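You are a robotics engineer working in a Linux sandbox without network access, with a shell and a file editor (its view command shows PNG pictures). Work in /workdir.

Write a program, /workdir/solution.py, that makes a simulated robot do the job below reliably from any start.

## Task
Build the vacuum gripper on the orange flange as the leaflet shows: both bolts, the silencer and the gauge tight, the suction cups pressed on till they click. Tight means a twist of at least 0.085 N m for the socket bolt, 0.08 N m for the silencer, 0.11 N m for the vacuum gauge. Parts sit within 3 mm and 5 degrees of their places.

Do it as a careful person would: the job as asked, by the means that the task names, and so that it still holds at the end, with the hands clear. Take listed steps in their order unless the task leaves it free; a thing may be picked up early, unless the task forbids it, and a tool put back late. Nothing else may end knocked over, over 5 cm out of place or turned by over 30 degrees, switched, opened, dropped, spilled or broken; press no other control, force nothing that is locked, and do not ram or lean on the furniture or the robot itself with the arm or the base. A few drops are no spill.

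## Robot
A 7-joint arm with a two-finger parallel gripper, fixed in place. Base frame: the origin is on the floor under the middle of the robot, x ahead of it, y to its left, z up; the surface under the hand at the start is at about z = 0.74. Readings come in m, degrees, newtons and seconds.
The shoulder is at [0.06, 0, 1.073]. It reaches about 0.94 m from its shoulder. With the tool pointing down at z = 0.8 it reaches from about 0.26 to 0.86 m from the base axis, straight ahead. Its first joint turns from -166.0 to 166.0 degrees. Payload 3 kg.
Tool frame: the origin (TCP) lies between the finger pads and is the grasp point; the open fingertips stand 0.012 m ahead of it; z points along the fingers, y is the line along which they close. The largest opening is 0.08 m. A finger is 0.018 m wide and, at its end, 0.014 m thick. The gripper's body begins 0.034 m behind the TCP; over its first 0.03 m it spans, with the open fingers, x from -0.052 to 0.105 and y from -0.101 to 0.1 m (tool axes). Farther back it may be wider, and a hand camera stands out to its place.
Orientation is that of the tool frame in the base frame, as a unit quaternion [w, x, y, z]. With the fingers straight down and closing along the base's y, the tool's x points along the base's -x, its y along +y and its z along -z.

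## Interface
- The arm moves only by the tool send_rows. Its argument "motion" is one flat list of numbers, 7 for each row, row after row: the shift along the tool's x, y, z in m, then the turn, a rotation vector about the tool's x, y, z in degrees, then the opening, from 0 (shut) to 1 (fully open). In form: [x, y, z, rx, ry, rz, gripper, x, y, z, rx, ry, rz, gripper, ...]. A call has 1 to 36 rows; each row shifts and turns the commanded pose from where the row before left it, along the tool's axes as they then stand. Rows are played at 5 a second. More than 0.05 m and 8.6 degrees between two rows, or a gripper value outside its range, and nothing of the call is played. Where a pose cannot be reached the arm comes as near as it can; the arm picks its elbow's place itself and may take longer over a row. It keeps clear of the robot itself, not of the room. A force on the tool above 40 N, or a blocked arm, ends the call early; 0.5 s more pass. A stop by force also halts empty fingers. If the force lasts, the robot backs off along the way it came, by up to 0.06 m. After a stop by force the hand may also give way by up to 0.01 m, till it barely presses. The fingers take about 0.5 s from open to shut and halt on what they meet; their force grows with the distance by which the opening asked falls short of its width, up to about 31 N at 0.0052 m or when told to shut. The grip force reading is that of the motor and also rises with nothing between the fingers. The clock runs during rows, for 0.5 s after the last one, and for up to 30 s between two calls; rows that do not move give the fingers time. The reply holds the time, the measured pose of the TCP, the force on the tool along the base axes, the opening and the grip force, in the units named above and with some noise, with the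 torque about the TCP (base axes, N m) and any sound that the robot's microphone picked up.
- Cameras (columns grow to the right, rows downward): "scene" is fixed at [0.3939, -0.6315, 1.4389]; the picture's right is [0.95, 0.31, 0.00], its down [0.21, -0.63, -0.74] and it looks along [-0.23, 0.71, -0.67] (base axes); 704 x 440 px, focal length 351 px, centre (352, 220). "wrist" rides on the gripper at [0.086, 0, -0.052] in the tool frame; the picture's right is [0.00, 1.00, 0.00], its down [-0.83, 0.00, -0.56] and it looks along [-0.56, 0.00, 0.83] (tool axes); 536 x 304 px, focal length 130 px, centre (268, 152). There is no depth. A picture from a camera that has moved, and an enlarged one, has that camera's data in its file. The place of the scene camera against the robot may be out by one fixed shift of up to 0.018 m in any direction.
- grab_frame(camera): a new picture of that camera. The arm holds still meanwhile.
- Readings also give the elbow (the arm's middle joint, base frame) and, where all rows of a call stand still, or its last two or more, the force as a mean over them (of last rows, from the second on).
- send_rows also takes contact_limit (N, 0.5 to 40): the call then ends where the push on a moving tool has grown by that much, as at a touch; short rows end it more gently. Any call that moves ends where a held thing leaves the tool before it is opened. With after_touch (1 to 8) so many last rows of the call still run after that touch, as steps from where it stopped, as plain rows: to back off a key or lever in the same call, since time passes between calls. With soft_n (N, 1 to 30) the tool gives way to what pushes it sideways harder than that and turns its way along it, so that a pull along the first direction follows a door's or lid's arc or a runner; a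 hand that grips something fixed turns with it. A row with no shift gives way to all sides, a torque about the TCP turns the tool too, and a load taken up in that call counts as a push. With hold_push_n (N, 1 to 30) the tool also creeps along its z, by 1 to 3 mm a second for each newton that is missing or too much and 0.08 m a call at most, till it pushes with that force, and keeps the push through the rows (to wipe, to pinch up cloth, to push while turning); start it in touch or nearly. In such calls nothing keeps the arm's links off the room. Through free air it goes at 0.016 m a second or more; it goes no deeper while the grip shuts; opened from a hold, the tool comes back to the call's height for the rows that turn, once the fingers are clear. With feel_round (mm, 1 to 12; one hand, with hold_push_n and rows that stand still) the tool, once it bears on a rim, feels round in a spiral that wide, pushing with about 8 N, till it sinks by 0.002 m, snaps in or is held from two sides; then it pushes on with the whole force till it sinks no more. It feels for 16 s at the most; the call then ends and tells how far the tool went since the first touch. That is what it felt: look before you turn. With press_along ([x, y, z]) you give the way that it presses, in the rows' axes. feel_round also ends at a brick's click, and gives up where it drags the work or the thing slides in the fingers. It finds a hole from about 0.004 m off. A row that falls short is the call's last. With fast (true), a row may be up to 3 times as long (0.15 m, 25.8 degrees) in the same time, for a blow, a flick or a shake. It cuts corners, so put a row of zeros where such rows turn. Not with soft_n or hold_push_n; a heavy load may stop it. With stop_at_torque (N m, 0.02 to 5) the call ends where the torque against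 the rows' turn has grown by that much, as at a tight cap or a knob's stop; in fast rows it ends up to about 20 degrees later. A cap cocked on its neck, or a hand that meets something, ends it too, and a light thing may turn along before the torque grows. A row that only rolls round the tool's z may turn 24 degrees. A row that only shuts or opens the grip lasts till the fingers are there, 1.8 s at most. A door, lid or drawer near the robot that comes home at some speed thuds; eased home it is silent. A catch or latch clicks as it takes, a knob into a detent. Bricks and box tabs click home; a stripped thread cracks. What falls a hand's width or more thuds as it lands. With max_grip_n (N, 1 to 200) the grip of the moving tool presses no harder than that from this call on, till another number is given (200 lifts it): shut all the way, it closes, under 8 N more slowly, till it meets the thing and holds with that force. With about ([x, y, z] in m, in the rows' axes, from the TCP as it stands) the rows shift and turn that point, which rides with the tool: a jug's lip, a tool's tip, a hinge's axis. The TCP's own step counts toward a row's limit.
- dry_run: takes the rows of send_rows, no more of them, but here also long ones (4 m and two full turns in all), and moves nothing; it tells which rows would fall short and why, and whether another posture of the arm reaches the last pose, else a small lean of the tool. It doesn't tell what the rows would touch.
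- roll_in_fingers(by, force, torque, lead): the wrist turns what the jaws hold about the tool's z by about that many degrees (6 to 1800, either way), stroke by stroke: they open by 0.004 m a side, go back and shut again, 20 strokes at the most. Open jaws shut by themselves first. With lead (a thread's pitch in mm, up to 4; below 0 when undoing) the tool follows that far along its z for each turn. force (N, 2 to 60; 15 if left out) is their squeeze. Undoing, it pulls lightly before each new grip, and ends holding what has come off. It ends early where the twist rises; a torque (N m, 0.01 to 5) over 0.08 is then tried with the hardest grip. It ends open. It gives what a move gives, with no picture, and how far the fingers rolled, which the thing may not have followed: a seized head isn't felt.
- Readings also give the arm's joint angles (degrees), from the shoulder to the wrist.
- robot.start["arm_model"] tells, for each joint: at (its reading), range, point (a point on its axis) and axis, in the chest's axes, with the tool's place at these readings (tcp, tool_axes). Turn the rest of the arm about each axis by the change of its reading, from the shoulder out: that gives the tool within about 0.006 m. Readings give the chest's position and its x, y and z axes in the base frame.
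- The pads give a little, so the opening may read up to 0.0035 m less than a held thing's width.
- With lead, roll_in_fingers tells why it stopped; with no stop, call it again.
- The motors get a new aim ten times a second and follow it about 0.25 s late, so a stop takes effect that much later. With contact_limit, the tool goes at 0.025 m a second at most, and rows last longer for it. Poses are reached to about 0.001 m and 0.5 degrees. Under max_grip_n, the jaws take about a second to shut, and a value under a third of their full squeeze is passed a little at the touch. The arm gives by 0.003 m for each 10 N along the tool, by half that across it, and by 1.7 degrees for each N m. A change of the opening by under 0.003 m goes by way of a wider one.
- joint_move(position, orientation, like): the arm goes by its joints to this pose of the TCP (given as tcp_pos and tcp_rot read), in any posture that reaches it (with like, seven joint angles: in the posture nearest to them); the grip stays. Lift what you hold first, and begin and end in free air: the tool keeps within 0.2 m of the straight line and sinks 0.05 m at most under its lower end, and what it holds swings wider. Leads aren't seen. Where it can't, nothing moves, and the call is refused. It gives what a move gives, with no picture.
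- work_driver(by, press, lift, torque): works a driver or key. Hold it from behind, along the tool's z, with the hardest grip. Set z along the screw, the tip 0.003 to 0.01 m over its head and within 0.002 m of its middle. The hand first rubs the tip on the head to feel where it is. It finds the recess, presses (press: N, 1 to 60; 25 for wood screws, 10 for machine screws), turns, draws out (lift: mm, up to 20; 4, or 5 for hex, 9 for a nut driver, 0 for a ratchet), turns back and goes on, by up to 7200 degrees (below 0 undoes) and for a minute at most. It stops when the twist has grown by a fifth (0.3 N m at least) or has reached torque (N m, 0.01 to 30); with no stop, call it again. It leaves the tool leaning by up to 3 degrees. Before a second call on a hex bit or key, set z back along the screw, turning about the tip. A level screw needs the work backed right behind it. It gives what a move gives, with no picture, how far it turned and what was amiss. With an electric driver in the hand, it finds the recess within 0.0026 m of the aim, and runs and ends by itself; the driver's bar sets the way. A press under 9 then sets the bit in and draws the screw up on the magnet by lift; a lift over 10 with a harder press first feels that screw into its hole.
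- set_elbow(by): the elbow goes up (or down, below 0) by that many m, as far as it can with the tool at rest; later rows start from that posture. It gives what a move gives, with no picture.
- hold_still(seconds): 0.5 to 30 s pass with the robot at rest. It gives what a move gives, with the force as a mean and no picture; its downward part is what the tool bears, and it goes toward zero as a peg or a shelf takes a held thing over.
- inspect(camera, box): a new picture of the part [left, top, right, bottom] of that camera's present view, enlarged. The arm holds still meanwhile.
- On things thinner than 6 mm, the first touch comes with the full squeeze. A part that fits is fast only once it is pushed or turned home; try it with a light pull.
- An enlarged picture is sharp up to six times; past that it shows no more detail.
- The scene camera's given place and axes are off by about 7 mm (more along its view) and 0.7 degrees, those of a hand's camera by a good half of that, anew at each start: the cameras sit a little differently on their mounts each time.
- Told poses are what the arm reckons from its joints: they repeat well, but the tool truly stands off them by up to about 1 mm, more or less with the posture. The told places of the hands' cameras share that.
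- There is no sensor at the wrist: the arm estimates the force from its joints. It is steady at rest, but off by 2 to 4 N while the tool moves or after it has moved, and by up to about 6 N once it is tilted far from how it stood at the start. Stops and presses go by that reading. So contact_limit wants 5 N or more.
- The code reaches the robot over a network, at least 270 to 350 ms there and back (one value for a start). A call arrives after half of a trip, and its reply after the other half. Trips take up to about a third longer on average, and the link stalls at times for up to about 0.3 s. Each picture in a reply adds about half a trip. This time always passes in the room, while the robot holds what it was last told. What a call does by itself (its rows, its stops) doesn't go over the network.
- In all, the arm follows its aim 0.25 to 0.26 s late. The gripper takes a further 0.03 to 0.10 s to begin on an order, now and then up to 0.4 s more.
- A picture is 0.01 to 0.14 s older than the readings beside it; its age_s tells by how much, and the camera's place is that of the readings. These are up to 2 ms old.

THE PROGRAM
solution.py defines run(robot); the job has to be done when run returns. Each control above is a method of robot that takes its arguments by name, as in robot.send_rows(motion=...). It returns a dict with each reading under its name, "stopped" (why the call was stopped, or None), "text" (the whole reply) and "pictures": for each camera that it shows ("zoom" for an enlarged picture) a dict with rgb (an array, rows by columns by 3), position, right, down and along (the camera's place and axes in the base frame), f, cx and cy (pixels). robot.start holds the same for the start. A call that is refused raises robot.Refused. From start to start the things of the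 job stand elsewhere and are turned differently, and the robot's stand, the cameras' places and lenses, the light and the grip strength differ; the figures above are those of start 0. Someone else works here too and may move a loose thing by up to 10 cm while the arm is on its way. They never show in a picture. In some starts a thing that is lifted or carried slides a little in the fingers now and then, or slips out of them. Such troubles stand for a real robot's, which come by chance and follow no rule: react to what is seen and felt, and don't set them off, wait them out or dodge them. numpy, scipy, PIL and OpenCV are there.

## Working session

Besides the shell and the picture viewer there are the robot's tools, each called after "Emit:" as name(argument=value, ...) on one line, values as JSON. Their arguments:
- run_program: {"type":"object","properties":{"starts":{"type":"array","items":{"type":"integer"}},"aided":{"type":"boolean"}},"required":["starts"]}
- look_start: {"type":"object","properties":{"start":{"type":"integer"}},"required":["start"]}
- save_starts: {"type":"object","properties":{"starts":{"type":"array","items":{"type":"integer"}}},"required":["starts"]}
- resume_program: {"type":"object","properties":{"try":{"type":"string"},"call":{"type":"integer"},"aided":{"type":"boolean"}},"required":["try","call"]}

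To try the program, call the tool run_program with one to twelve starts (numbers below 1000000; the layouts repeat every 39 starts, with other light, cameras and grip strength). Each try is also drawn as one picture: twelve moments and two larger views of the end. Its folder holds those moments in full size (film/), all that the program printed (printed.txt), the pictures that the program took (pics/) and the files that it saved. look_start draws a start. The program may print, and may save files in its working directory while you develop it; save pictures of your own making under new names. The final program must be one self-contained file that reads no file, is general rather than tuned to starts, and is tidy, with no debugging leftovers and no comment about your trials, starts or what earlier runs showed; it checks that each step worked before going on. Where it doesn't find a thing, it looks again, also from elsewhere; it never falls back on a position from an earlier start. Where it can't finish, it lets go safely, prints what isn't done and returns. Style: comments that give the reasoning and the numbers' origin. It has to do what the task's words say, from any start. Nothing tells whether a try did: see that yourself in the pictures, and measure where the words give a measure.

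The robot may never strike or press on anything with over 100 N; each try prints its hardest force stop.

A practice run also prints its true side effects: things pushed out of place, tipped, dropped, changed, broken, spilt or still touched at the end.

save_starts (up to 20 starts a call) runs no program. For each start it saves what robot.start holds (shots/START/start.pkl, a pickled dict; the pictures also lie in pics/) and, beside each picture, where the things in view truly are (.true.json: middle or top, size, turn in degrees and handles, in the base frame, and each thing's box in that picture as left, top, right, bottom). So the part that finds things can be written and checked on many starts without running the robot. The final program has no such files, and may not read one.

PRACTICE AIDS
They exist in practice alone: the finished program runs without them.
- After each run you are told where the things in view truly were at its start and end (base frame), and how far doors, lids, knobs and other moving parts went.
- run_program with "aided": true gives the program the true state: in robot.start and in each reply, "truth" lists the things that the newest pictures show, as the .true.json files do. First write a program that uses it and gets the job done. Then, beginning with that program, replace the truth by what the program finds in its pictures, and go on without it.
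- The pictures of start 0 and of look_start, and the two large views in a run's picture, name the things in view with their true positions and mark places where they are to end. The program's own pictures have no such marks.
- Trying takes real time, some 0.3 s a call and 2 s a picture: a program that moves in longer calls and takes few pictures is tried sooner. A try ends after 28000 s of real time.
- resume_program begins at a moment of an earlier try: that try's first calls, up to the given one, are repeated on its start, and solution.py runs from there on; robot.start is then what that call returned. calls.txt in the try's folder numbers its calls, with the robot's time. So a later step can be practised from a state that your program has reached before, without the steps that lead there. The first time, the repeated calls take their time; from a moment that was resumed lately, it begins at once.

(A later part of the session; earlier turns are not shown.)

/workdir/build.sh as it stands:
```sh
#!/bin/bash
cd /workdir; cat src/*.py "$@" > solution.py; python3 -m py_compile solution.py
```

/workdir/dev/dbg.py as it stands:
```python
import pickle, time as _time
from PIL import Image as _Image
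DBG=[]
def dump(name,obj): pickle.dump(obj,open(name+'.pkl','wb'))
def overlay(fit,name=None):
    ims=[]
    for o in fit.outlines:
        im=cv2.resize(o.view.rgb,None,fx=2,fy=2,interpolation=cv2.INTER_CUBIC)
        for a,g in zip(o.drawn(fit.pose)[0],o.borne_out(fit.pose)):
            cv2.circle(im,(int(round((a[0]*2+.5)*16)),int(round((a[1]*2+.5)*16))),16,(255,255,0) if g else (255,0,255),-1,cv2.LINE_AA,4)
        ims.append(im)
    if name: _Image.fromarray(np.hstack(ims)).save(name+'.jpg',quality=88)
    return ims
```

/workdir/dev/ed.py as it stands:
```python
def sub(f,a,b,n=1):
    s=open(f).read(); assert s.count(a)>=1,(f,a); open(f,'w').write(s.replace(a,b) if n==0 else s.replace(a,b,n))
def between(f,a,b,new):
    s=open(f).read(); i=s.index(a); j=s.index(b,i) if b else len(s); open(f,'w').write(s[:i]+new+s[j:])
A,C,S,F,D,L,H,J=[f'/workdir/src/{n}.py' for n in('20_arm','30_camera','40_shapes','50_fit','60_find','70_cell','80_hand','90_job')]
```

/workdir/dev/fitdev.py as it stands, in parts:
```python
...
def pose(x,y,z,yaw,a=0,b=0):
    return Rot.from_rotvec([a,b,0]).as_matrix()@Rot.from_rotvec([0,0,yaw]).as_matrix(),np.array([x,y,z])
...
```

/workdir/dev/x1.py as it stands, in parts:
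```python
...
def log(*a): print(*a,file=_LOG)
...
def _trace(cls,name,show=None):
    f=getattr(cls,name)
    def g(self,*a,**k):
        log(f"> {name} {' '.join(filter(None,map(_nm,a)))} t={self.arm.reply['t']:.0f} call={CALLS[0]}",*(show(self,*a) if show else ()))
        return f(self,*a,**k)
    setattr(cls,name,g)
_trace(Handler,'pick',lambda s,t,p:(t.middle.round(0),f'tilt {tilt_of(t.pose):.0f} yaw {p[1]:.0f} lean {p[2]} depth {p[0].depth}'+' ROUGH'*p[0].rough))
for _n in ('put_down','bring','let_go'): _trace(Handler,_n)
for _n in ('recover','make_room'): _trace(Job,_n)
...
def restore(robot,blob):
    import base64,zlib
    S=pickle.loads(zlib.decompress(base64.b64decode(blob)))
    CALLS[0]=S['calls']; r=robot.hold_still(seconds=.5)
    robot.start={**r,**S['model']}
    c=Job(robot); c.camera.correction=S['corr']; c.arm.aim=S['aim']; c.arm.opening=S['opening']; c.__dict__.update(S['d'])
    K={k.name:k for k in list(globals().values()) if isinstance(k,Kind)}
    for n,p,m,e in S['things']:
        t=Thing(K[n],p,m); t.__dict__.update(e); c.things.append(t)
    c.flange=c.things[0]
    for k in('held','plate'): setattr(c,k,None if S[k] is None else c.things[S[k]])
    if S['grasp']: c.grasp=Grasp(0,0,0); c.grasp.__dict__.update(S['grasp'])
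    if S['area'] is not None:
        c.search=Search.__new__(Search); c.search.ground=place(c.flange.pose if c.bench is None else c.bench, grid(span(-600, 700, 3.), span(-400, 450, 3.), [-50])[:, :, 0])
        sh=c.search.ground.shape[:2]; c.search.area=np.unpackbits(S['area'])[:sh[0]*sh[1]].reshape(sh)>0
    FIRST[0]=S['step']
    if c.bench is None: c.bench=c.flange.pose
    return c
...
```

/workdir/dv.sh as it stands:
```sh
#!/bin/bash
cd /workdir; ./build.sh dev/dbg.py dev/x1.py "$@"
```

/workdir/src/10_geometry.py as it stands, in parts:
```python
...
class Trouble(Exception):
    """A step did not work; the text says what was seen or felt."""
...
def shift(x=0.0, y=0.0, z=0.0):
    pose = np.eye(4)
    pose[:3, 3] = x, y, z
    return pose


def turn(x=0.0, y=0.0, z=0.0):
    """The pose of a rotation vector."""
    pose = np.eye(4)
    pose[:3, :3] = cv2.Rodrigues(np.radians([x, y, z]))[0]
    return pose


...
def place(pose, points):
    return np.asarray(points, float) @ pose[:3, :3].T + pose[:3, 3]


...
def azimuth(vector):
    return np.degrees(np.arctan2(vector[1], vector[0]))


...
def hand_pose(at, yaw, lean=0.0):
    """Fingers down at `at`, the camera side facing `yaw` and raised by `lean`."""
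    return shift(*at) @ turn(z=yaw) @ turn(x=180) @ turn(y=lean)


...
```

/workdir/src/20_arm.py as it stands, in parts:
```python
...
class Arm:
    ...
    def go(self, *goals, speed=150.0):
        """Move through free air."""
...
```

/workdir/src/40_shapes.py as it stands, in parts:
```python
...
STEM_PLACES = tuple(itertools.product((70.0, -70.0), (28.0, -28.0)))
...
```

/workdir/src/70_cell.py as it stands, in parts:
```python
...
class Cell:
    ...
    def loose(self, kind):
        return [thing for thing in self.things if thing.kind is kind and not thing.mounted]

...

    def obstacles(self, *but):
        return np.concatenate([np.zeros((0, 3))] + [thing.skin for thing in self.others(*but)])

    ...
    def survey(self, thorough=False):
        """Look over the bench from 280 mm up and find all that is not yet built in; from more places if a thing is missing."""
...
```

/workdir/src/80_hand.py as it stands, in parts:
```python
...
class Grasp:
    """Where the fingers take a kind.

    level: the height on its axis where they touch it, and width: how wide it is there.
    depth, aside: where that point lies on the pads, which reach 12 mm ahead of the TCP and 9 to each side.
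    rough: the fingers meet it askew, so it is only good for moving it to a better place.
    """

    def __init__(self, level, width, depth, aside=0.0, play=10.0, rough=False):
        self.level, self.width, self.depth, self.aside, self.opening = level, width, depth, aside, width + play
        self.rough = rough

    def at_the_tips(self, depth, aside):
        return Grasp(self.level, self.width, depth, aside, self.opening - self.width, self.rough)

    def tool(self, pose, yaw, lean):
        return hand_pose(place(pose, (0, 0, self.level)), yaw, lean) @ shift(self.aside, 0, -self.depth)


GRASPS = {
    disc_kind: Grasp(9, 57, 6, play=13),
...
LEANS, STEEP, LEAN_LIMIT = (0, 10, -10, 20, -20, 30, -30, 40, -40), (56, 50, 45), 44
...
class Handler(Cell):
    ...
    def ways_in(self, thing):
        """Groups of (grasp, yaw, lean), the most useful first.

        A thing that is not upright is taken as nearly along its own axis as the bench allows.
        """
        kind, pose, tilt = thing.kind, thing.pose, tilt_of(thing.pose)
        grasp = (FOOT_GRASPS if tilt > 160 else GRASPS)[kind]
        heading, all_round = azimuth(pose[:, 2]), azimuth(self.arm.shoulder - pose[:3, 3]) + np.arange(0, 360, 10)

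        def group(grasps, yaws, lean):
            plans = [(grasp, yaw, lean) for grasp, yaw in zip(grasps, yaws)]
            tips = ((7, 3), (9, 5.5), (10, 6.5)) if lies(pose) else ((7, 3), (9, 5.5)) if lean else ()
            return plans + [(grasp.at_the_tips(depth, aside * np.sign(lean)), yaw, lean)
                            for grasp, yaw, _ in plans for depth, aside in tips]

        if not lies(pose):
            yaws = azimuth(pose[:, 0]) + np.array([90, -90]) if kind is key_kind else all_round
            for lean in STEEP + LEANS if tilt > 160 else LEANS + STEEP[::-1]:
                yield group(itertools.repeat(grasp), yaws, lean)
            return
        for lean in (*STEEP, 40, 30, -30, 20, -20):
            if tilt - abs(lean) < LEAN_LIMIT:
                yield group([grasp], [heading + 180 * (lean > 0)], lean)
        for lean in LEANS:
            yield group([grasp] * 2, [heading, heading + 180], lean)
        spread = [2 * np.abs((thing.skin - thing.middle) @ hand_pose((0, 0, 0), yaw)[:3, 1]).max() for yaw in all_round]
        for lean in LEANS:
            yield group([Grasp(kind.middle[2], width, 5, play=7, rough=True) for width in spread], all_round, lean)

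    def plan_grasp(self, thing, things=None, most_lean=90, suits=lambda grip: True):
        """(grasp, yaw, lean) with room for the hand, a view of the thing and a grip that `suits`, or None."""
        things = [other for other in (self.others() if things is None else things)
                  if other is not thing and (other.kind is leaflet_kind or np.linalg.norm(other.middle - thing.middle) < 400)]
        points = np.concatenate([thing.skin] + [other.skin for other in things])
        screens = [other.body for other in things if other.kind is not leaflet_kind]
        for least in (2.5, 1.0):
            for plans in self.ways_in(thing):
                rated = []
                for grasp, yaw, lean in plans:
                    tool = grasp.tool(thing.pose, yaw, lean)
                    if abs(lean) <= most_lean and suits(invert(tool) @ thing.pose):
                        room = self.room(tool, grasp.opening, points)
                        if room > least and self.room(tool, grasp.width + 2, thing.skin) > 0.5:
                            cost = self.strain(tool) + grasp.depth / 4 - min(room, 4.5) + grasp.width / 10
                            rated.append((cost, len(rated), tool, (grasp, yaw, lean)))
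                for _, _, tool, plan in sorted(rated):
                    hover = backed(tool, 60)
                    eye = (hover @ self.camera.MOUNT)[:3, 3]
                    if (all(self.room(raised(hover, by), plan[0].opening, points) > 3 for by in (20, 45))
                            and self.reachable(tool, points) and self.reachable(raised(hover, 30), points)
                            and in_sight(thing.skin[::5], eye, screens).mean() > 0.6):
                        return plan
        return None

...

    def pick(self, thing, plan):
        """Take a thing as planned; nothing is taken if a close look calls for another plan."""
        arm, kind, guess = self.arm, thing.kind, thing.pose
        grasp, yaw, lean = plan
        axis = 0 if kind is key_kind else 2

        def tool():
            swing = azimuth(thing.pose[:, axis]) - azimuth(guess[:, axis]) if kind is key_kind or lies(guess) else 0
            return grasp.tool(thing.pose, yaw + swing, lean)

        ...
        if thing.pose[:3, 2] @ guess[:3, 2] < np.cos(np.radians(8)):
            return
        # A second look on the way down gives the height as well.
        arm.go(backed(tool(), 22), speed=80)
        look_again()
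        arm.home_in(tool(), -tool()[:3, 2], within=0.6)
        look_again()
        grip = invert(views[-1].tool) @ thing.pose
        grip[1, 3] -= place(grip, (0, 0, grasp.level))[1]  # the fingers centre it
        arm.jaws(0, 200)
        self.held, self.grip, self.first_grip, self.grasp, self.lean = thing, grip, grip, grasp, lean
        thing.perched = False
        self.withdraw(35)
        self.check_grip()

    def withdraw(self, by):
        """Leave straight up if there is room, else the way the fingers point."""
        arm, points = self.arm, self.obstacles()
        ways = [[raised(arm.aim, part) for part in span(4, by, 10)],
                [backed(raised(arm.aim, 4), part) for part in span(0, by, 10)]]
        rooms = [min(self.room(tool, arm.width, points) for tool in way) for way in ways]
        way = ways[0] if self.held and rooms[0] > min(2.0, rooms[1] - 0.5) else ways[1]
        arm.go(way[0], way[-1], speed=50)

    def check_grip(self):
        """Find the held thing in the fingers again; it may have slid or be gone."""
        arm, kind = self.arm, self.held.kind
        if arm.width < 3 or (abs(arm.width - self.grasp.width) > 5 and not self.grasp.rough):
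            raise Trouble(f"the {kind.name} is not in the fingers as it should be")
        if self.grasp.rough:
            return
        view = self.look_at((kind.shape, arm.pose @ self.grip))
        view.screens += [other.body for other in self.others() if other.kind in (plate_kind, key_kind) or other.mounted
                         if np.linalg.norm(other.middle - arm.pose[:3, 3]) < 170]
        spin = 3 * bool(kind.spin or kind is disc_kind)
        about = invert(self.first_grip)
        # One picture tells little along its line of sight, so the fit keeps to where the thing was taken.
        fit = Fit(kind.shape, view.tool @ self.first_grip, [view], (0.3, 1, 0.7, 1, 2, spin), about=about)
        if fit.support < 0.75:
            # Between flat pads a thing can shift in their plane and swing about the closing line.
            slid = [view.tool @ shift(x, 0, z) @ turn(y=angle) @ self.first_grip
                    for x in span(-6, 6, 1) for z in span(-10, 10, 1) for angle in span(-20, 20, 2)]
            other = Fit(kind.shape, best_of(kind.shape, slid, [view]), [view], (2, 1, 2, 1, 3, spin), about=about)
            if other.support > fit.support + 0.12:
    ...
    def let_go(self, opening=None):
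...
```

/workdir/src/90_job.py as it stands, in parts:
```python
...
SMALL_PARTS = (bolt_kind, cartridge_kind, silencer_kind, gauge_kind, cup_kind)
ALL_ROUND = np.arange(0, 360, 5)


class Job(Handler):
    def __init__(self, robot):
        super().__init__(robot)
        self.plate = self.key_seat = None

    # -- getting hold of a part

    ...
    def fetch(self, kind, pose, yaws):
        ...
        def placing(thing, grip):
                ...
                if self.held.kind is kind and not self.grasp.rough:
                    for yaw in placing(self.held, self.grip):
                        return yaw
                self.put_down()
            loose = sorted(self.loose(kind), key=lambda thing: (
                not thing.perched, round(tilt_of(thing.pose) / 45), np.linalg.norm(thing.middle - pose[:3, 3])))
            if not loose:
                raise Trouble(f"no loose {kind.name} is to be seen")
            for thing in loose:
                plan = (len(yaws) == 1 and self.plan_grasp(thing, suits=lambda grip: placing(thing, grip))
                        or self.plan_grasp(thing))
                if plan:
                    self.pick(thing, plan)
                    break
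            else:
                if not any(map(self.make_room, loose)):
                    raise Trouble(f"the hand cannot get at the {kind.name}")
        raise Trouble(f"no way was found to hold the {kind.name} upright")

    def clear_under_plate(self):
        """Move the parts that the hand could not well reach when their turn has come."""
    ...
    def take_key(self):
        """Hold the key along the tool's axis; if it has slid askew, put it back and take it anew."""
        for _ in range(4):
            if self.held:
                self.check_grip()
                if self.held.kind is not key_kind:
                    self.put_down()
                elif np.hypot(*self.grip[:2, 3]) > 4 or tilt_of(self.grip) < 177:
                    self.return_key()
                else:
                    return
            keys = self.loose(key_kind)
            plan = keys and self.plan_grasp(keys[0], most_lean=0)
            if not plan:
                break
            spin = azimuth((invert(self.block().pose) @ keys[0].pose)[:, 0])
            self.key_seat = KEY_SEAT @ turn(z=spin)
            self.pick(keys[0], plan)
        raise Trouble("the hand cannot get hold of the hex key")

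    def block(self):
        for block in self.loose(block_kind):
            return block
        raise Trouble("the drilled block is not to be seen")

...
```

View /tmp/a.png

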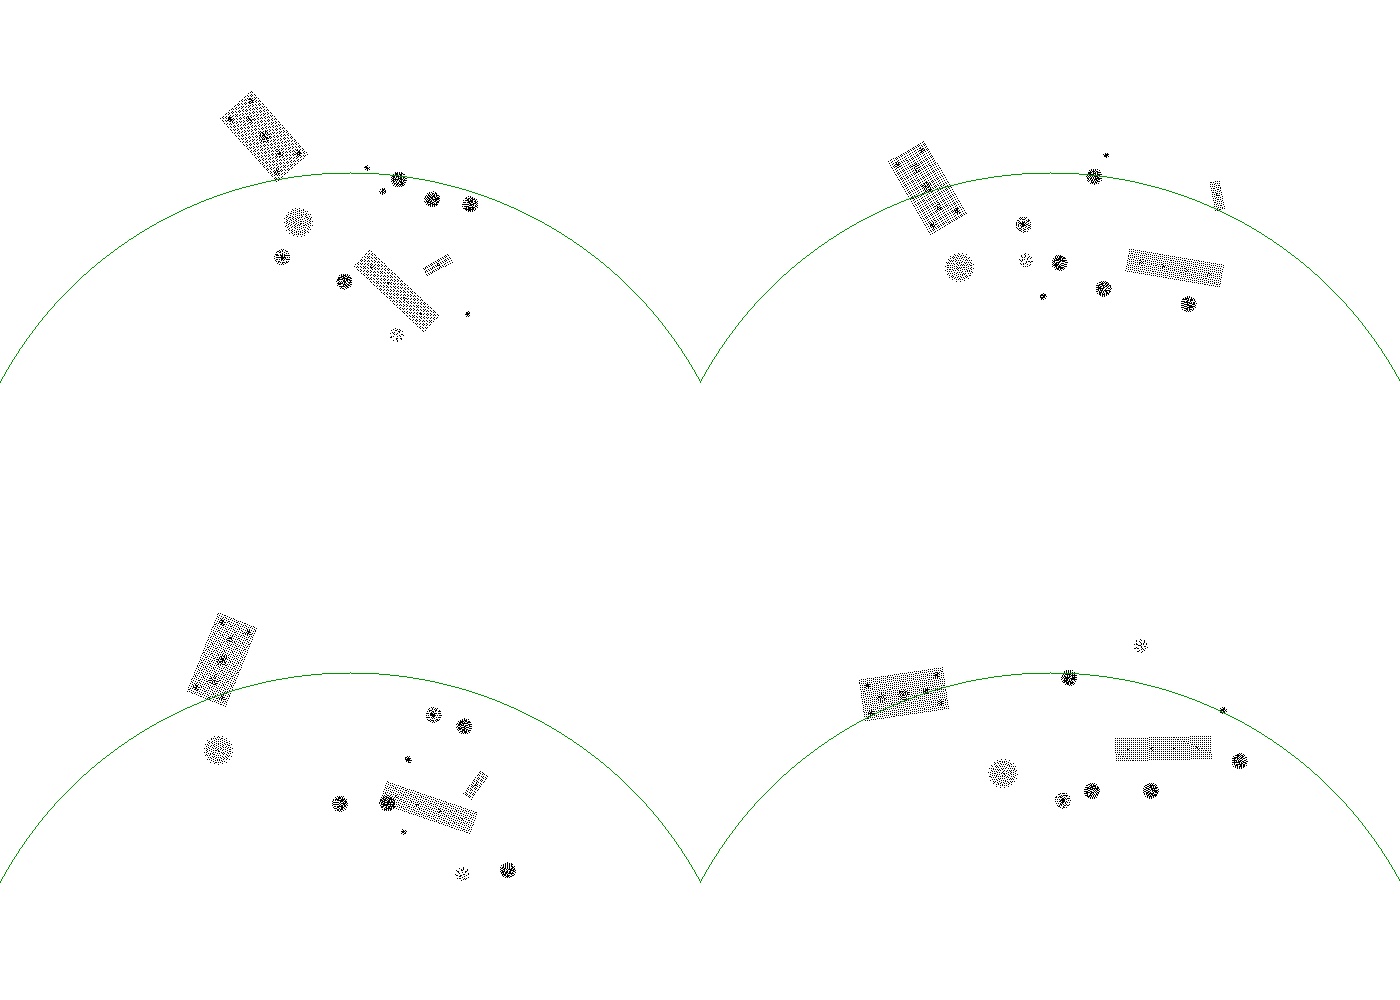

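```bash
cd /workdir; cat /tmp/t4a.txt; cat > /tmp/e.py <<'E'
exec(open('/workdir/dev/ed.py').read())
between(H,'''    rough: the fingers meet''','''GRASPS = {''','''    rough: only good for moving it to a better place; at: where the fingers take it, if off its axis.
    """

    def __init__(self, level, width, depth, aside=0.0, play=10.0, rough=False, at=(0, 0)):
        self.level, self.width, self.depth, self.aside, self.opening = level, width, depth, aside, width + play
        self.rough, self.at = rough, at

    def at_the_tips(self, depth, aside):
        return Grasp(self.level, self.width, depth, aside, self.opening - self.width, self.rough, self.at)

    def tool(self, pose, yaw, lean):
        return hand_pose(place(pose, (*self.at, self.level)), yaw, lean) @ shift(self.aside, 0, -self.depth)


''')
sub(H,'''            yaws = azimuth(pose[:, 0]) + np.array([90, -90]) if kind is key_kind else all_round
            for lean in STEEP + LEANS if tilt > 160 else LEANS + STEEP[::-1]:
                yield group(itertools.repeat(grasp), yaws, lean)
            return
''','''            yaws = azimuth(pose[:, 0]) + np.array([90, -90]) if kind is key_kind else all_round
            for lean in STEEP + LEANS if tilt > 160 else LEANS + STEEP[::-1]:
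                yield group(itertools.repeat(grasp), yaws, lean)
            return
''')
sub(H,'''    def plan_grasp(self, thing, things=None, most_lean=90, suits=lambda grip: True):''','''    def ways_to_slide(self, thing):
        """Groups of grasps for sliding: the key by its handle, either way round, and the plate by its nearest stem."""
        if thing.kind is key_kind:
            ways = [(Grasp(87, width, 0, play=14, rough=True), azimuth(thing.pose[:, 0]) + yaw)
                    for width, yaw in ((18, 90), (18, -90), (56, 0), (56, 180))]
        else:
            stem = min(STEM_PLACES, key=lambda stem: np.linalg.norm(place(thing.pose, (*stem, 0)) - self.arm.shoulder))
            ways = [(Grasp(31, 10, 4, rough=True, at=stem), yaw) for yaw in range(0, 360, 10)]
        return [[(grasp, yaw, lean) for grasp, yaw in ways] for lean in LEANS]

    def plan_grasp(self, thing, things=None, most_lean=90, suits=lambda grip: True, ways=None):''')
sub(H,'''            for plans in self.ways_in(thing):''','''            for plans in ways or self.ways_in(thing):''')
sub(H,'''    def pick(self, thing, plan):
        """Take a thing as planned; nothing is taken if a close look calls for another plan."""''','''    def close_on(self, thing, plan):
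        """Grip a thing as planned; nothing is gripped if a close look calls for another plan."""''')
sub(H,'''place(grip, (0, 0, grasp.level))[1]''','''place(grip, (*grasp.at, grasp.level))[1]''')
sub(H,'''        thing.perched = False
        self.withdraw(35)
        self.check_grip()
''','''        thing.perched = False

    def pick(self, thing, plan):
        self.close_on(thing, plan)
        if self.held:
            self.withdraw(35)
            self.check_grip()

    def draw_nearer(self, thing, foot, by):
        """Slide a thing that is out of reach toward the robot, together with the `foot` that it stands on."""
        arm, plan = self.arm, self.plan_grasp(thing, ways=self.ways_to_slide(thing))
        points = self.obstacles(thing, foot)
        around, inward = cKDTree(points[:, :2]), azimuth(arm.shoulder - thing.middle)

        def room(step):
            return min(min(around.query((foot.skin + part * step)[:, :2])[0].min(),
                           self.room(shift(*part * step) @ plan[0].tool(thing.pose, *plan[1:]), plan[0].opening, points))
                       for part in (0.5, 1.0))

        steps = [place(turn(z=inward + swing), (by, 0, 0)) for swing in (0, 15, -15, 30, -30, 45, -45)]
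        step = plan and next((step for step in steps if room(step) > 2), None)
        if step is None:
            raise Trouble(f"the {thing.kind.name} is out of reach and cannot be drawn nearer")
        self.close_on(thing, plan)
        if self.held:
            try:
                arm.go(shift(*step) @ arm.aim, speed=20)
            finally:
                self.let_go()
            self.withdraw(50)
            self.survey()
''')
sub(J,'''            for thing in loose:
                plan = (len(yaws) == 1 and self.plan_grasp(thing, suits=lambda grip: placing(thing, grip))
                        or self.plan_grasp(thing))
                if plan:
                    self.pick(thing, plan)
                    break
            else:
                if not any(map(self.make_room, loose)):
''','''            for thing in loose:
                lean = 30 if kind is plate_kind else 90
                plan = (len(yaws) == 1 and self.plan_grasp(thing, most_lean=lean, suits=lambda grip: placing(thing, grip))
                        or self.plan_grasp(thing, most_lean=lean))
                if plan:
                    self.pick(thing, plan)
                    break
            else:
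                if kind is plate_kind and self.distance(loose[0]) > UPRIGHT_REACH:
                    self.draw_nearer(loose[0], loose[0], 50)
                elif not any(map(self.make_room, loose)):
''')
sub(J,'''            keys = self.loose(key_kind)
            plan = keys and self.plan_grasp(keys[0], most_lean=0)
            if not plan:
                break
''','''            keys = self.loose(key_kind)
            if keys and self.distance(keys[0]) > UPRIGHT_REACH and not self.key_drawn:
                # The hand must not lean when it takes the key; the block may end up to 50 mm from its place.
                self.draw_nearer(keys[0], self.block(), min(self.distance(keys[0]) - UPRIGHT_REACH + 12, 42))
                self.key_drawn = True
                continue
            plan = keys and self.plan_grasp(keys[0], most_lean=0)
            if not plan:
                break
''')
sub(J,'''        self.plate = self.key_seat = None
''','''        self.plate = self.key_seat = None
        self.key_drawn = False
''')
sub(J,'''ALL_ROUND = np.arange(0, 360, 5)
''','''ALL_ROUND = np.arange(0, 360, 5)
UPRIGHT_REACH = 797  # from the shoulder, with the fingers straight down and the elbow not quite straight
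''')
sub(L,'''    def obstacles(self, *but):''','''    def distance(self, thing):
        return np.linalg.norm((thing.middle - self.arm.shoulder)[:2])

    def obstacles(self, *but):''')
sub('/workdir/dev/x1.py',"_trace(Handler,'pick',","_trace(Handler,'close_on',")
sub('/workdir/dev/x1.py',"for _n in ('put_down','bring','let_go')","for _n in ('put_down','bring','let_go','draw_nearer')")
sub('/workdir/dev/x1.py','''log(f"> {name} {''','''log(f"> {name.replace('close_on','pick')} {''')
sub('/workdir/dev/x1.py','''c.grasp=Grasp(0,0,0); c.grasp.__dict__.update''','''c.grasp=Grasp(0,0,0); c.grasp.__dict__.update''')
E
python3 /tmp/e.py; ./dv.sh
```

```text
(no output)
```

Emit:
run_program(starts=[1,4,5,9,11,13,14,27,3,16,17,18])

```text
start 1: the program ran to its end; ended at 1368 s after 691 calls; force stops 0; side effects: none; picture: runs/027_start1/film.png
truly, at the start (base frame, m): adapter disc middle [0.331, 0.398, 0.747], turned 37.0 degrees; gripper plate middle [0.39, 0.548, 0.764], turned -36.0 degrees; ejector cartridge middle [0.506, 0.261, 0.758], turned 67.0 degrees; silencer middle [0.785, 0.369, 0.753], turned 15.0 degrees; vacuum gauge middle [0.407, 0.367, 0.753], turned 16.0 degrees; suction cup middle [0.548, 0.518, 0.753], turned 158.0 degrees; suction cup middle [0.789, 0.141, 0.753], turned 26.0 degrees; suction cup middle [0.604, 0.415, 0.761], turned -96.0 degrees; suction cup middle [0.567, 0.321, 0.761], turned -62.0 degrees; hex key middle [0.75, 0.287, 0.793], turned -40.0 degrees; peg board middle [0.636, 0.269, 0.747], turned -49.0 degrees; drilled block middle [0.712, 0.319, 0.751], turned -40.0 degrees
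truly, at the end (base frame, m): gripper plate middle [0.545, 0.424, 0.827], turned -45.0 degrees; silencer middle [0.545, 0.424, 0.837], turned -157.0 degrees; vacuum gauge middle [0.576, 0.392, 0.85], turned 39.0 degrees; suction cup middle [0.548, 0.518, 0.753], turned 158.0 degrees; suction cup middle [0.789, 0.141, 0.753], turned 26.0 degrees; suction cup middle [0.614, 0.394, 0.857], turned 30.0 degrees; hex key middle [0.749, 0.286, 0.793], turned -40.0 degrees; drilled block middle [0.711, 0.319, 0.751], turned -40.0 degrees; peg board middle [0.635, 0.269, 0.747], turned -48.0 degrees; leaflet middle [0.681, 0.642, 0.873], turned -33.0 degrees; gauge stand middle [0.509, 0.566, 0.745], turned -45.0 degrees
suction cup 2: the suction cup is no longer where it was seen
suction cup 2: the suction cup is no longer where it was seen
suction cup 2: the suction cup is no longer where it was seen
suction cup 2: the suction cup is no longer where it was seen
suction cup 2: the suction cup is no longer where it was seen
suction cup 2: the arm did not get where it was sent (it is out of reach)
Not done: suction cup 2, suction cup 3, suction cup 4

start 4: the program ran to its end; ended at 851 s after 590 calls; force stops 0; side effects: none; picture: runs/027_start4/film.png
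truly, at the start (base frame, m): adapter disc middle [0.455, 0.428, 0.747], turned 157.0 degrees; gripper plate middle [0.285, 0.752, 0.764], turned 119.0 degrees; ejector cartridge middle [0.462, 0.599, 0.758], turned 83.0 degrees; socket bolt middle [0.664, 0.436, 0.756], turned -27.0 degrees; silencer middle [0.591, 0.506, 0.753], turned 27.0 degrees; vacuum gauge middle [0.386, 0.625, 0.753], turned 18.0 degrees; suction cup middle [0.55, 0.608, 0.753], turned -124.0 degrees; suction cup middle [0.813, 0.327, 0.753], turned -172.0 degrees; suction cup middle [0.617, 0.561, 0.753], turned 128.0 degrees; suction cup middle [0.555, 0.266, 0.753], turned 91.0 degrees
truly, at the end (base frame, m): gripper plate middle [0.509, 0.53, 0.828], turned -45.0 degrees; ejector cartridge middle [0.413, 0.417, 0.758], turned 37.0 degrees; silencer middle [0.705, 0.151, 0.753], turned -73.0 degrees; vacuum gauge middle [0.386, 0.625, 0.753], turned 18.0 degrees; suction cup middle [0.324, 0.532, 0.753], turned -151.0 degrees; suction cup middle [0.813, 0.327, 0.753], turned -172.0 degrees; suction cup middle [0.617, 0.561, 0.753], turned 128.0 degrees; suction cup middle [0.555, 0.266, 0.753], turned 91.0 degrees; hex key middle [0.724, 0.458, 0.793], turned -28.0 degrees; peg board middle [0.612, 0.35, 0.747], turned -45.0 degrees; drilled block middle [0.688, 0.493, 0.751], turned -44.0 degrees; leaflet middle [0.762, 0.694, 0.873], turned -43.0 degrees
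the gripper plate: the gripper plate does not show in the fingers as it should
the gripper plate: the gripper plate does not show in the fingers as it should
tightening bolt 1: the hand cannot get hold of the hex key
tightening bolt 1: the hand cannot get hold of the hex key
tightening bolt 1: the hand cannot get hold of the hex key
tightening bolt 1: the hand cannot get hold of the hex key
tightening bolt 1: the hand cannot get hold of the hex key
tightening bolt 1: the hand cannot get hold of the hex key
Not done: tightening bolt 1, tightening bolt 2, putting the key back, the ejector cartridge, the silencer, the vacuum gauge, suction cup 1, suction cup 2, suction cup 3, suction cup 4

start 5: the program ran to its end; ended at 555 s after 348 calls; force stops 0; side effects: none; picture: runs/027_start5/film.png
truly, at the start (base frame, m): adapter disc middle [0.001, 0.597, 0.747], turned 80.0 degrees; gripper plate middle [-0.115, 0.601, 0.764], turned 86.0 degrees; ejector cartridge middle [0.223, 0.662, 0.758], turned -48.0 degrees; socket bolt middle [0.183, 0.777, 0.756], turned -113.0 degrees; silencer middle [0.174, 0.566, 0.753], turned -3.0 degrees; vacuum gauge middle [0.032, 0.765, 0.753], turned 114.0 degrees; suction cup middle [0.182, 0.667, 0.761], turned 176.0 degrees; suction cup middle [0.027, 0.654, 0.753], turned -77.0 degrees; suction cup middle [0.088, 0.722, 0.753], turned -155.0 degrees; suction cup middle [0.144, 0.5, 0.753], turned -46.0 degrees; peg board middle [0.335, 0.58, 0.747], turned 0.0 degrees; hex key middle [0.374, 0.68, 0.793], turned -34.0 degrees; drilled block middle [0.333, 0.708, 0.751], turned -34.0 degrees
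truly, at the end (base frame, m): adapter disc middle [0.135, 0.635, 0.797], turned 0.0 degrees; gripper plate middle [-0.115, 0.601, 0.764], turned 86.0 degrees; ejector cartridge middle [0.223, 0.662, 0.758], turned -48.0 degrees; socket bolt middle [0.292, 0.466, 0.756], turned 136.0 degrees; silencer middle [0.174, 0.566, 0.753], turned -3.0 degrees; vacuum gauge middle [0.032, 0.765, 0.753], turned 114.0 degrees; suction cup middle [0.182, 0.667, 0.761], turned 176.0 degrees; suction cup middle [0.027, 0.654, 0.753], turned -77.0 degrees; suction cup middle [0.088, 0.722, 0.753], turned -155.0 degrees; suction cup middle [0.144, 0.5, 0.753], turned -46.0 degrees; drilled block middle [0.333, 0.708, 0.751], turned -34.0 degrees; hex key middle [0.374, 0.68, 0.793], turned -34.0 degrees; peg board middle [0.335, 0.58, 0.747], turned 0.0 degrees; gauge stand middle [0.01, 0.71, 0.745], turned 0.0 degrees; leaflet middle [0.091, 0.928, 0.873], turned 4.0 degrees
the gripper plate: the suction cup is no longer where it was seen
the gripper plate: the suction cup is no longer where it was seen
the gripper plate: the suction cup is no longer where it was seen
the gripper plate: the suction cup is no longer where it was seen
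the gripper plate: the suction cup is no longer where it was seen
the gripper plate: the suction cup is no longer where it was seen
Not done: the gripper plate, putting in bolt 1, putting in bolt 2, tightening bolt 1, tightening bolt 2, putting the key back, the ejector cartridge, the silencer, the vacuum gauge, suction cup 1, suction cup 2, suction cup 3, suction cup 4

start 9: the program ran to its end; ended at 1583 s after 1074 calls; force stops 0; side effects: none; picture: runs/027_start9/film.png
truly, at the start (base frame, m): adapter disc middle [0.495, 0.552, 0.747], turned 103.0 degrees; gripper plate middle [0.573, 0.72, 0.764], turned -95.0 degrees; ejector cartridge middle [0.656, 0.472, 0.758], turned -104.0 degrees; socket bolt middle [0.668, 0.527, 0.756], turned 179.0 degrees; socket bolt middle [0.594, 0.18, 0.756], turned 33.0 degrees; silencer middle [0.466, 0.255, 0.753], turned -164.0 degrees; vacuum gauge middle [0.422, 0.528, 0.753], turned 141.0 degrees; suction cup middle [0.472, 0.404, 0.753], turned -88.0 degrees; suction cup middle [0.712, 0.389, 0.753], turned 83.0 degrees; suction cup middle [0.695, 0.465, 0.753], turned -178.0 degrees; suction cup middle [0.757, 0.327, 0.753], turned 132.0 degrees; hex key middle [0.624, 0.291, 0.793], turned -107.0 degrees; peg board middle [0.53, 0.315, 0.747], turned -90.0 degrees
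truly, at the end (base frame, m): gripper plate middle [0.585, 0.515, 0.828], turned -90.0 degrees; socket bolt middle [0.585, 0.496, 0.805], turned 83.0 degrees; socket bolt middle [0.602, 0.078, 0.744], turned -166.0 degrees; silencer middle [0.466, 0.255, 0.753], turned -164.0 degrees; vacuum gauge middle [0.422, 0.528, 0.753], turned 141.0 degrees; suction cup middle [0.472, 0.404, 0.753], turned -88.0 degrees; suction cup middle [0.712, 0.389, 0.753], turned 83.0 degrees; suction cup middle [0.695, 0.465, 0.753], turned -178.0 degrees; suction cup middle [0.757, 0.327, 0.753], turned 132.0 degrees; hex key middle [0.624, 0.291, 0.793], turned -107.0 degrees; peg board middle [0.53, 0.315, 0.747], turned -90.0 degrees; drilled block middle [0.638, 0.339, 0.751], turned -107.0 degrees
putting in bolt 2: the socket bolt does not show in the fingers as it should
putting in bolt 2: something on the bench has been moved
putting in bolt 2: something on the bench has been moved
putting in bolt 2: something on the bench has been moved
putting in bolt 2: the socket bolt is not where it was seen
putting in bolt 2: something on the bench has been moved
Not done: putting in bolt 2, tightening bolt 1, tightening bolt 2, putting the key back, the ejector cartridge, the silencer, the vacuum gauge, suction cup 1, suction cup 2, suction cup 3, suction cup 4

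start 11: the program ran to its end; ended at 1138 s after 508 calls; force stops 0; side effects: none; picture: runs/027_start11/film.png
truly, at the start (base frame, m): adapter disc middle [0.504, 0.359, 0.747], turned -52.0 degrees; gripper plate middle [0.354, 0.525, 0.764], turned -41.0 degrees; ejector cartridge middle [0.605, 0.363, 0.758], turned 53.0 degrees; socket bolt middle [0.604, 0.163, 0.756], turned 26.0 degrees; silencer middle [0.566, 0.488, 0.753], turned -16.0 degrees; vacuum gauge middle [0.415, 0.407, 0.753], turned -51.0 degrees; suction cup middle [0.479, 0.28, 0.753], turned -22.0 degrees; suction cup middle [0.515, 0.242, 0.753], turned -145.0 degrees; suction cup middle [0.83, 0.177, 0.753], turned -79.0 degrees; suction cup middle [0.724, 0.445, 0.753], turned 38.0 degrees; peg board middle [0.647, 0.244, 0.747], turned -45.0 degrees; hex key middle [0.765, 0.269, 0.793], turned -47.0 degrees; drilled block middle [0.731, 0.306, 0.751], turned -47.0 degrees
truly, at the end (base frame, m): gripper plate middle [0.545, 0.424, 0.827], turned -45.0 degrees; socket bolt middle [0.531, 0.438, 0.801], turned 5.0 degrees; socket bolt middle [0.558, 0.411, 0.801], turned 59.0 degrees; silencer middle [0.545, 0.424, 0.837], turned 165.0 degrees; vacuum gauge middle [0.577, 0.392, 0.85], turned 10.0 degrees; suction cup middle [0.574, 0.355, 0.857], turned -26.0 degrees; suction cup middle [0.515, 0.493, 0.857], turned -123.0 degrees; suction cup middle [0.476, 0.454, 0.857], turned -62.0 degrees; suction cup middle [0.614, 0.394, 0.857], turned -76.0 degrees; gauge stand middle [0.509, 0.566, 0.745], turned -45.0 degrees; peg board middle [0.647, 0.244, 0.747], turned -45.0 degrees; drilled block middle [0.731, 0.306, 0.751], turned -47.0 degrees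; leaflet middle [0.805, 0.626, 0.873], turned -47.0 degrees
The gripper is built.

start 13: the program ran to its end; ended at 1158 s after 522 calls; force stops 0; side effects: none; picture: runs/027_start13/film.png
truly, at the start (base frame, m): adapter disc middle [0.274, 0.527, 0.747], turned 150.0 degrees; gripper plate middle [0.291, 0.705, 0.764], turned 36.0 degrees; ejector cartridge middle [0.479, 0.314, 0.758], turned -56.0 degrees; socket bolt middle [0.343, 0.446, 0.756], turned -28.0 degrees; socket bolt middle [0.388, 0.459, 0.756], turned -111.0 degrees; silencer middle [0.632, 0.511, 0.753], turned 37.0 degrees; vacuum gauge middle [0.561, 0.621, 0.753], turned 134.0 degrees; suction cup middle [0.49, 0.612, 0.753], turned 154.0 degrees; suction cup middle [0.389, 0.558, 0.753], turned 79.0 degrees; suction cup middle [0.569, 0.52, 0.753], turned -6.0 degrees; suction cup middle [0.783, 0.367, 0.753], turned 161.0 degrees; hex key middle [0.664, 0.378, 0.793], turned -38.0 degrees; peg board middle [0.576, 0.315, 0.747], turned -45.0 degrees; drilled block middle [0.624, 0.408, 0.751], turned -38.0 degrees; gauge stand middle [0.438, 0.636, 0.745], turned -45.0 degrees
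truly, at the end (base frame, m): gripper plate middle [0.474, 0.495, 0.827], turned -44.0 degrees; socket bolt middle [0.46, 0.508, 0.801], turned -172.0 degrees; silencer middle [0.474, 0.495, 0.837], turned 55.0 degrees; vacuum gauge middle [0.506, 0.464, 0.85], turned 98.0 degrees; suction cup middle [0.504, 0.426, 0.857], turned 109.0 degrees; suction cup middle [0.443, 0.564, 0.857], turned 42.0 degrees; suction cup middle [0.543, 0.466, 0.857], turned 168.0 degrees; suction cup middle [0.404, 0.524, 0.857], turned 13.0 degrees; gauge stand middle [0.438, 0.636, 0.745], turned -45.0 degrees; hex key middle [0.662, 0.38, 0.793], turned -40.0 degrees; drilled block middle [0.623, 0.409, 0.751], turned -38.0 degrees; peg board middle [0.576, 0.315, 0.747], turned -45.0 degrees; leaflet middle [0.76, 0.655, 0.873], turned -53.0 degrees
The gripper is built.

start 14: the program ran to its end; ended at 1228 s after 617 calls; force stops 0; side effects: none; picture: runs/027_start14/film.png
truly, at the start (base frame, m): adapter disc middle [0.446, 0.421, 0.747], turned -98.0 degrees; gripper plate middle [0.302, 0.574, 0.764], turned -10.0 degrees; ejector cartridge middle [0.665, 0.162, 0.758], turned 46.0 degrees; silencer middle [0.52, 0.346, 0.753], turned -76.0 degrees; vacuum gauge middle [0.721, 0.429, 0.753], turned -82.0 degrees; suction cup middle [0.5, 0.477, 0.753], turned 116.0 degrees; suction cup middle [0.661, 0.469, 0.753], turned -135.0 degrees; suction cup middle [0.821, 0.342, 0.753], turned -87.0 degrees; suction cup middle [0.682, 0.423, 0.753], turned -33.0 degrees; gauge stand middle [0.544, 0.53, 0.745], turned -45.0 degrees
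truly, at the end (base frame, m): gripper plate middle [0.58, 0.389, 0.827], turned -45.0 degrees; silencer middle [0.58, 0.389, 0.837], turned -73.0 degrees; vacuum gauge middle [0.767, 0.369, 0.755], turned -140.0 degrees; suction cup middle [0.5, 0.477, 0.753], turned 116.0 degrees; suction cup middle [0.661, 0.469, 0.753], turned -135.0 degrees; suction cup middle [0.821, 0.342, 0.753], turned -87.0 degrees; suction cup middle [0.682, 0.423, 0.753], turned -33.0 degrees; hex key middle [0.795, 0.235, 0.793], turned -33.0 degrees; drilled block middle [0.753, 0.263, 0.751], turned -33.0 degrees; peg board middle [0.682, 0.209, 0.747], turned -45.0 degrees
the vacuum gauge: something on the bench has been moved
the vacuum gauge: no loose vacuum gauge is to be seen
the vacuum gauge: no loose vacuum gauge is to be seen
the vacuum gauge: no loose vacuum gauge is to be seen
the vacuum gauge: no loose vacuum gauge is to be seen
the vacuum gauge: no loose vacuum gauge is to be seen
Not done: the vacuum gauge, suction cup 1, suction cup 2, suction cup 3, suction cup 4

start 27: the program ran to its end; ended at 1357 s after 678 calls; force stops 0; side effects: none; picture: runs/027_start27/film.png
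truly, at the start (base frame, m): adapter disc middle [0.261, 0.599, 0.747], turned 27.0 degrees; gripper plate middle [0.3, 0.766, 0.764], turned 85.0 degrees; ejector cartridge middle [0.364, 0.455, 0.758], turned -71.0 degrees; socket bolt middle [0.63, 0.613, 0.756], turned 134.0 degrees; silencer middle [0.378, 0.534, 0.753], turned 10.0 degrees; vacuum gauge middle [0.415, 0.595, 0.753], turned -64.0 degrees; suction cup middle [0.43, 0.491, 0.753], turned -49.0 degrees; suction cup middle [0.586, 0.592, 0.753], turned -156.0 degrees; suction cup middle [0.472, 0.398, 0.753], turned 10.0 degrees; suction cup middle [0.593, 0.275, 0.753], turned 156.0 degrees; peg board middle [0.612, 0.35, 0.747], turned -45.0 degrees; hex key middle [0.765, 0.419, 0.793], turned -24.0 degrees
truly, at the end (base frame, m): gripper plate middle [0.509, 0.53, 0.827], turned -45.0 degrees; socket bolt middle [0.496, 0.544, 0.801], turned 157.0 degrees; silencer middle [0.509, 0.53, 0.837], turned -54.0 degrees; vacuum gauge middle [0.415, 0.595, 0.753], turned -64.0 degrees; suction cup middle [0.43, 0.491, 0.753], turned -49.0 degrees; suction cup middle [0.586, 0.592, 0.753], turned -156.0 degrees; suction cup middle [0.472, 0.398, 0.753], turned 10.0 degrees; suction cup middle [0.593, 0.275, 0.753], turned 156.0 degrees; gauge stand middle [0.474, 0.672, 0.745], turned -45.0 degrees; peg board middle [0.612, 0.35, 0.747], turned -45.0 degrees; drilled block middle [0.695, 0.43, 0.751], turned -36.0 degrees; leaflet middle [0.766, 0.686, 0.873], turned -39.0 degrees; hex key middle [0.736, 0.401, 0.793], turned -27.0 degrees
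the adapter disc: the adapter disc is no longer where it was seen
the vacuum gauge: the vacuum gauge is no longer where it was seen
the vacuum gauge: the vacuum gauge is no longer where it was seen
the vacuum gauge: the vacuum gauge is no longer where it was seen
the vacuum gauge: the vacuum gauge is no longer where it was seen
the vacuum gauge: the vacuum gauge is no longer where it was seen
the vacuum gauge: the vacuum gauge is no longer where it was seen
Not done: the vacuum gauge, suction cup 1, suction cup 2, suction cup 3, suction cup 4

start 3: the program ran to its end; ended at 850 s after 339 calls; force stops 0; side effects: none; picture: runs/027_start3/film.png
truly, at the start (base frame, m): adapter disc middle [0.59, -0.509, 0.747], turned 46.0 degrees; gripper plate middle [0.62, -0.235, 0.764], turned -140.0 degrees; ejector cartridge middle [0.403, -0.5, 0.758], turned 121.0 degrees; socket bolt middle [0.396, -0.3, 0.756], turned -57.0 degrees; socket bolt middle [0.28, -0.371, 0.756], turned -107.0 degrees; silencer middle [0.343, -0.576, 0.753], turned 80.0 degrees; vacuum gauge middle [0.303, -0.411, 0.753], turned 5.0 degrees; suction cup middle [0.694, -0.462, 0.753], turned 179.0 degrees; suction cup middle [0.513, -0.492, 0.753], turned -145.0 degrees; suction cup middle [0.183, -0.49, 0.753], turned 142.0 degrees; suction cup middle [0.405, -0.368, 0.753], turned -28.0 degrees
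truly, at the end (base frame, m): gripper plate middle [0.495, -0.403, 0.827], turned -135.0 degrees; socket bolt middle [0.482, -0.416, 0.801], turned -57.0 degrees; socket bolt middle [0.508, -0.39, 0.801], turned 110.0 degrees; silencer middle [0.495, -0.403, 0.837], turned 104.0 degrees; vacuum gauge middle [0.303, -0.411, 0.753], turned 5.0 degrees; suction cup middle [0.694, -0.462, 0.753], turned 179.0 degrees; suction cup middle [0.513, -0.492, 0.753], turned -145.0 degrees; suction cup middle [0.183, -0.49, 0.753], turned 142.0 degrees; suction cup middle [0.405, -0.368, 0.753], turned -28.0 degrees; hex key middle [0.384, -0.649, 0.793], turned -135.0 degrees; gauge stand middle [0.666, -0.401, 0.745], turned -149.0 degrees
the silencer: the arm did not get where it was sent (it is out of reach)
the silencer: the arm did not get where it was sent (it is out of reach)
the silencer: the arm did not get where it was sent (it is out of reach)
the silencer: the arm did not get where it was sent (it is out of reach)
the silencer: the arm did not get where it was sent (it is out of reach)
the silencer: the arm did not get where it was sent (it is out of reach)
Not done: the silencer, the vacuum gauge, suction cup 1, suction cup 2, suction cup 3, suction cup 4

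start 16: the program ran to its end; ended at 878 s after 322 calls; force stops 0; side effects: none; picture: runs/027_start16/film.png
truly, at the start (base frame, m): adapter disc middle [0.384, 0.406, 0.747], turned 174.0 degrees; gripper plate middle [0.226, 0.697, 0.764], turned 130.0 degrees; ejector cartridge middle [0.46, 0.257, 0.758], turned -36.0 degrees; socket bolt middle [0.53, 0.573, 0.756], turned 37.0 degrees; socket bolt middle [0.592, 0.299, 0.756], turned -133.0 degrees; silencer middle [0.666, 0.39, 0.753], turned 6.0 degrees; vacuum gauge middle [0.47, 0.561, 0.753], turned -116.0 degrees; suction cup middle [0.541, 0.525, 0.753], turned 149.0 degrees; suction cup middle [0.723, 0.341, 0.753], turned -87.0 degrees; suction cup middle [0.443, 0.611, 0.753], turned 41.0 degrees; suction cup middle [0.297, 0.45, 0.753], turned 84.0 degrees; hex key middle [0.575, 0.349, 0.793], turned -49.0 degrees; drilled block middle [0.542, 0.387, 0.751], turned -49.0 degrees; peg board middle [0.506, 0.315, 0.747], turned -45.0 degrees; gauge stand middle [0.368, 0.636, 0.745], turned -45.0 degrees; leaflet middle [0.632, 0.691, 0.873], turned -50.0 degrees
truly, at the end (base frame, m): gripper plate middle [0.403, 0.495, 0.827], turned -45.0 degrees; socket bolt middle [0.416, 0.482, 0.801], turned 85.0 degrees; silencer middle [0.403, 0.495, 0.837], turned 33.0 degrees; vacuum gauge middle [0.47, 0.561, 0.753], turned -116.0 degrees; suction cup middle [0.541, 0.525, 0.753], turned 149.0 degrees; suction cup middle [0.723, 0.341, 0.753], turned -87.0 degrees; suction cup middle [0.443, 0.611, 0.753], turned 41.0 degrees; suction cup middle [0.297, 0.45, 0.753], turned 84.0 degrees; hex key middle [0.574, 0.349, 0.793], turned -49.0 degrees; gauge stand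 middle [0.368, 0.636, 0.745], turned -45.0 degrees; drilled block middle [0.542, 0.387, 0.751], turned -49.0 degrees; leaflet middle [0.632, 0.691, 0.873], turned -50.0 degrees; peg board middle [0.506, 0.315, 0.747], turned -45.0 degrees
the silencer: the arm did not get where it was sent (it is out of reach)
the silencer: the arm did not get where it was sent (it is out of reach)
the silencer: the arm did not get where it was sent (it is out of reach)
the silencer: the arm did not get where it was sent (it is out of reach)
the silencer: the arm did not get where it was sent (it is out of reach)
the silencer: the arm did not get where it was sent (it is out of reach)
Not done: the silencer, the vacuum gauge, suction cup 1, suction cup 2, suction cup 3, suction cup 4

start 17: the program ran to its end; ended at 797 s after 527 calls; force stops 0; side effects: none; picture: runs/027_start17/film.png
truly, at the start (base frame, m): adapter disc middle [0.285, 0.632, 0.747], turned 131.0 degrees; gripper plate middle [0.241, 0.477, 0.764], turned 98.0 degrees; ejector cartridge middle [0.426, 0.633, 0.758], turned -145.0 degrees; socket bolt middle [0.493, 0.524, 0.756], turned -43.0 degrees; silencer middle [0.511, 0.487, 0.753], turned -75.0 degrees; vacuum gauge middle [0.38, 0.648, 0.753], turned 116.0 degrees; suction cup middle [0.338, 0.332, 0.753], turned 44.0 degrees; suction cup middle [0.409, 0.194, 0.753], turned 179.0 degrees; suction cup middle [0.471, 0.484, 0.753], turned 135.0 degrees; suction cup middle [0.598, 0.435, 0.753], turned 5.0 degrees; hex key middle [0.604, 0.278, 0.793], turned -45.0 degrees; peg board middle [0.506, 0.244, 0.747], turned -45.0 degrees; drilled block middle [0.569, 0.313, 0.751], turned -45.0 degrees; gauge stand middle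 [0.368, 0.566, 0.745], turned -45.0 degrees
truly, at the end (base frame, m): gripper plate middle [0.403, 0.424, 0.828], turned -45.0 degrees; ejector cartridge middle [0.426, 0.633, 0.758], turned -145.0 degrees; socket bolt middle [0.416, 0.411, 0.805], turned 1.0 degrees; socket bolt middle [0.332, 0.398, 0.744], turned 110.0 degrees; silencer middle [0.511, 0.487, 0.753], turned -75.0 degrees; vacuum gauge middle [0.38, 0.648, 0.753], turned 116.0 degrees; suction cup middle [0.338, 0.332, 0.753], turned 44.0 degrees; suction cup middle [0.409, 0.194, 0.753], turned 179.0 degrees; suction cup middle [0.471, 0.484, 0.753], turned 135.0 degrees; suction cup middle [0.598, 0.435, 0.753], turned 5.0 degrees; gauge stand middle [0.368, 0.566, 0.745], turned -45.0 degrees; peg board middle [0.506, 0.244, 0.747], turned -45.0 degrees; drilled block middle [0.569, 0.313, 0.751], turned -45.0 degrees; hex key middle [0.604, 0.278, 0.793], turned -45.0 degrees; leaflet middle [0.619, 0.66, 0.873], turned -48.0 degrees
the gripper plate: the gripper plate does not show in the fingers as it should
putting in bolt 1: the arm did not get where it was sent (stopped in row 7: the held thing left the tool; the commanded pose is now the measured one)
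putting in bolt 2: the socket bolt is no longer where it was seen
putting in bolt 2: the socket bolt is no longer where it was seen
putting in bolt 2: the socket bolt is no longer where it was seen
putting in bolt 2: the socket bolt is no longer where it was seen
putting in bolt 2: the socket bolt is no longer where it was seen
putting in bolt 2: the socket bolt is no longer where it was seen
Not done: putting in bolt 2, tightening bolt 1, tightening bolt 2, putting the key back, the ejector cartridge, the silencer, the vacuum gauge, suction cup 1, suction cup 2, suction cup 3, suction cup 4

start 18: the program ran to its end; ended at 649 s after 362 calls; force stops 0; side effects: none; picture: runs/027_start18/film.png
truly, at the start (base frame, m): adapter disc middle [0.425, 0.477, 0.747], turned 81.0 degrees; gripper plate middle [0.403, 0.73, 0.764], turned 142.0 degrees; ejector cartridge middle [0.82, 0.245, 0.758], turned -146.0 degrees; silencer middle [0.8, 0.454, 0.753], turned 84.0 degrees; vacuum gauge middle [0.468, 0.353, 0.753], turned 143.0 degrees; suction cup middle [0.769, 0.151, 0.753], turned -15.0 degrees; suction cup middle [0.522, 0.324, 0.753], turned -99.0 degrees; suction cup middle [0.655, 0.513, 0.753], turned 50.0 degrees; suction cup middle [0.604, 0.239, 0.753], turned 102.0 degrees; peg board middle [0.682, 0.279, 0.747], turned -45.0 degrees
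truly, at the end (base frame, m): gripper plate middle [0.58, 0.46, 0.828], turned -45.0 degrees; ejector cartridge middle [0.82, 0.245, 0.758], turned -146.0 degrees; socket bolt middle [0.593, 0.446, 0.805], turned 156.0 degrees; silencer middle [0.8, 0.454, 0.753], turned 84.0 degrees; vacuum gauge middle [0.468, 0.353, 0.753], turned 143.0 degrees; suction cup middle [0.769, 0.151, 0.753], turned -15.0 degrees; suction cup middle [0.522, 0.324, 0.753], turned -99.0 degrees; suction cup middle [0.357, 0.499, 0.753], turned 28.0 degrees; suction cup middle [0.604, 0.239, 0.753], turned 102.0 degrees; hex key middle [0.771, 0.326, 0.793], turned -53.0 degrees; drilled block middle [0.74, 0.366, 0.751], turned -53.0 degrees; peg board middle [0.682, 0.279, 0.747], turned -45.0 degrees
putting in bolt 2: the hand cannot get at the socket bolt
putting in bolt 2: the hand cannot get at the socket bolt
putting in bolt 2: the hand cannot get at the socket bolt
putting in bolt 2: the hand cannot get at the socket bolt
putting in bolt 2: the hand cannot get at the socket bolt
putting in bolt 2: the hand cannot get at the socket bolt
Not done: putting in bolt 2, tightening bolt 1, tightening bolt 2, putting the key back, the ejector cartridge, the silencer, the vacuum gauge, suction cup 1, suction cup 2, suction cup 3, suction cup 4
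```

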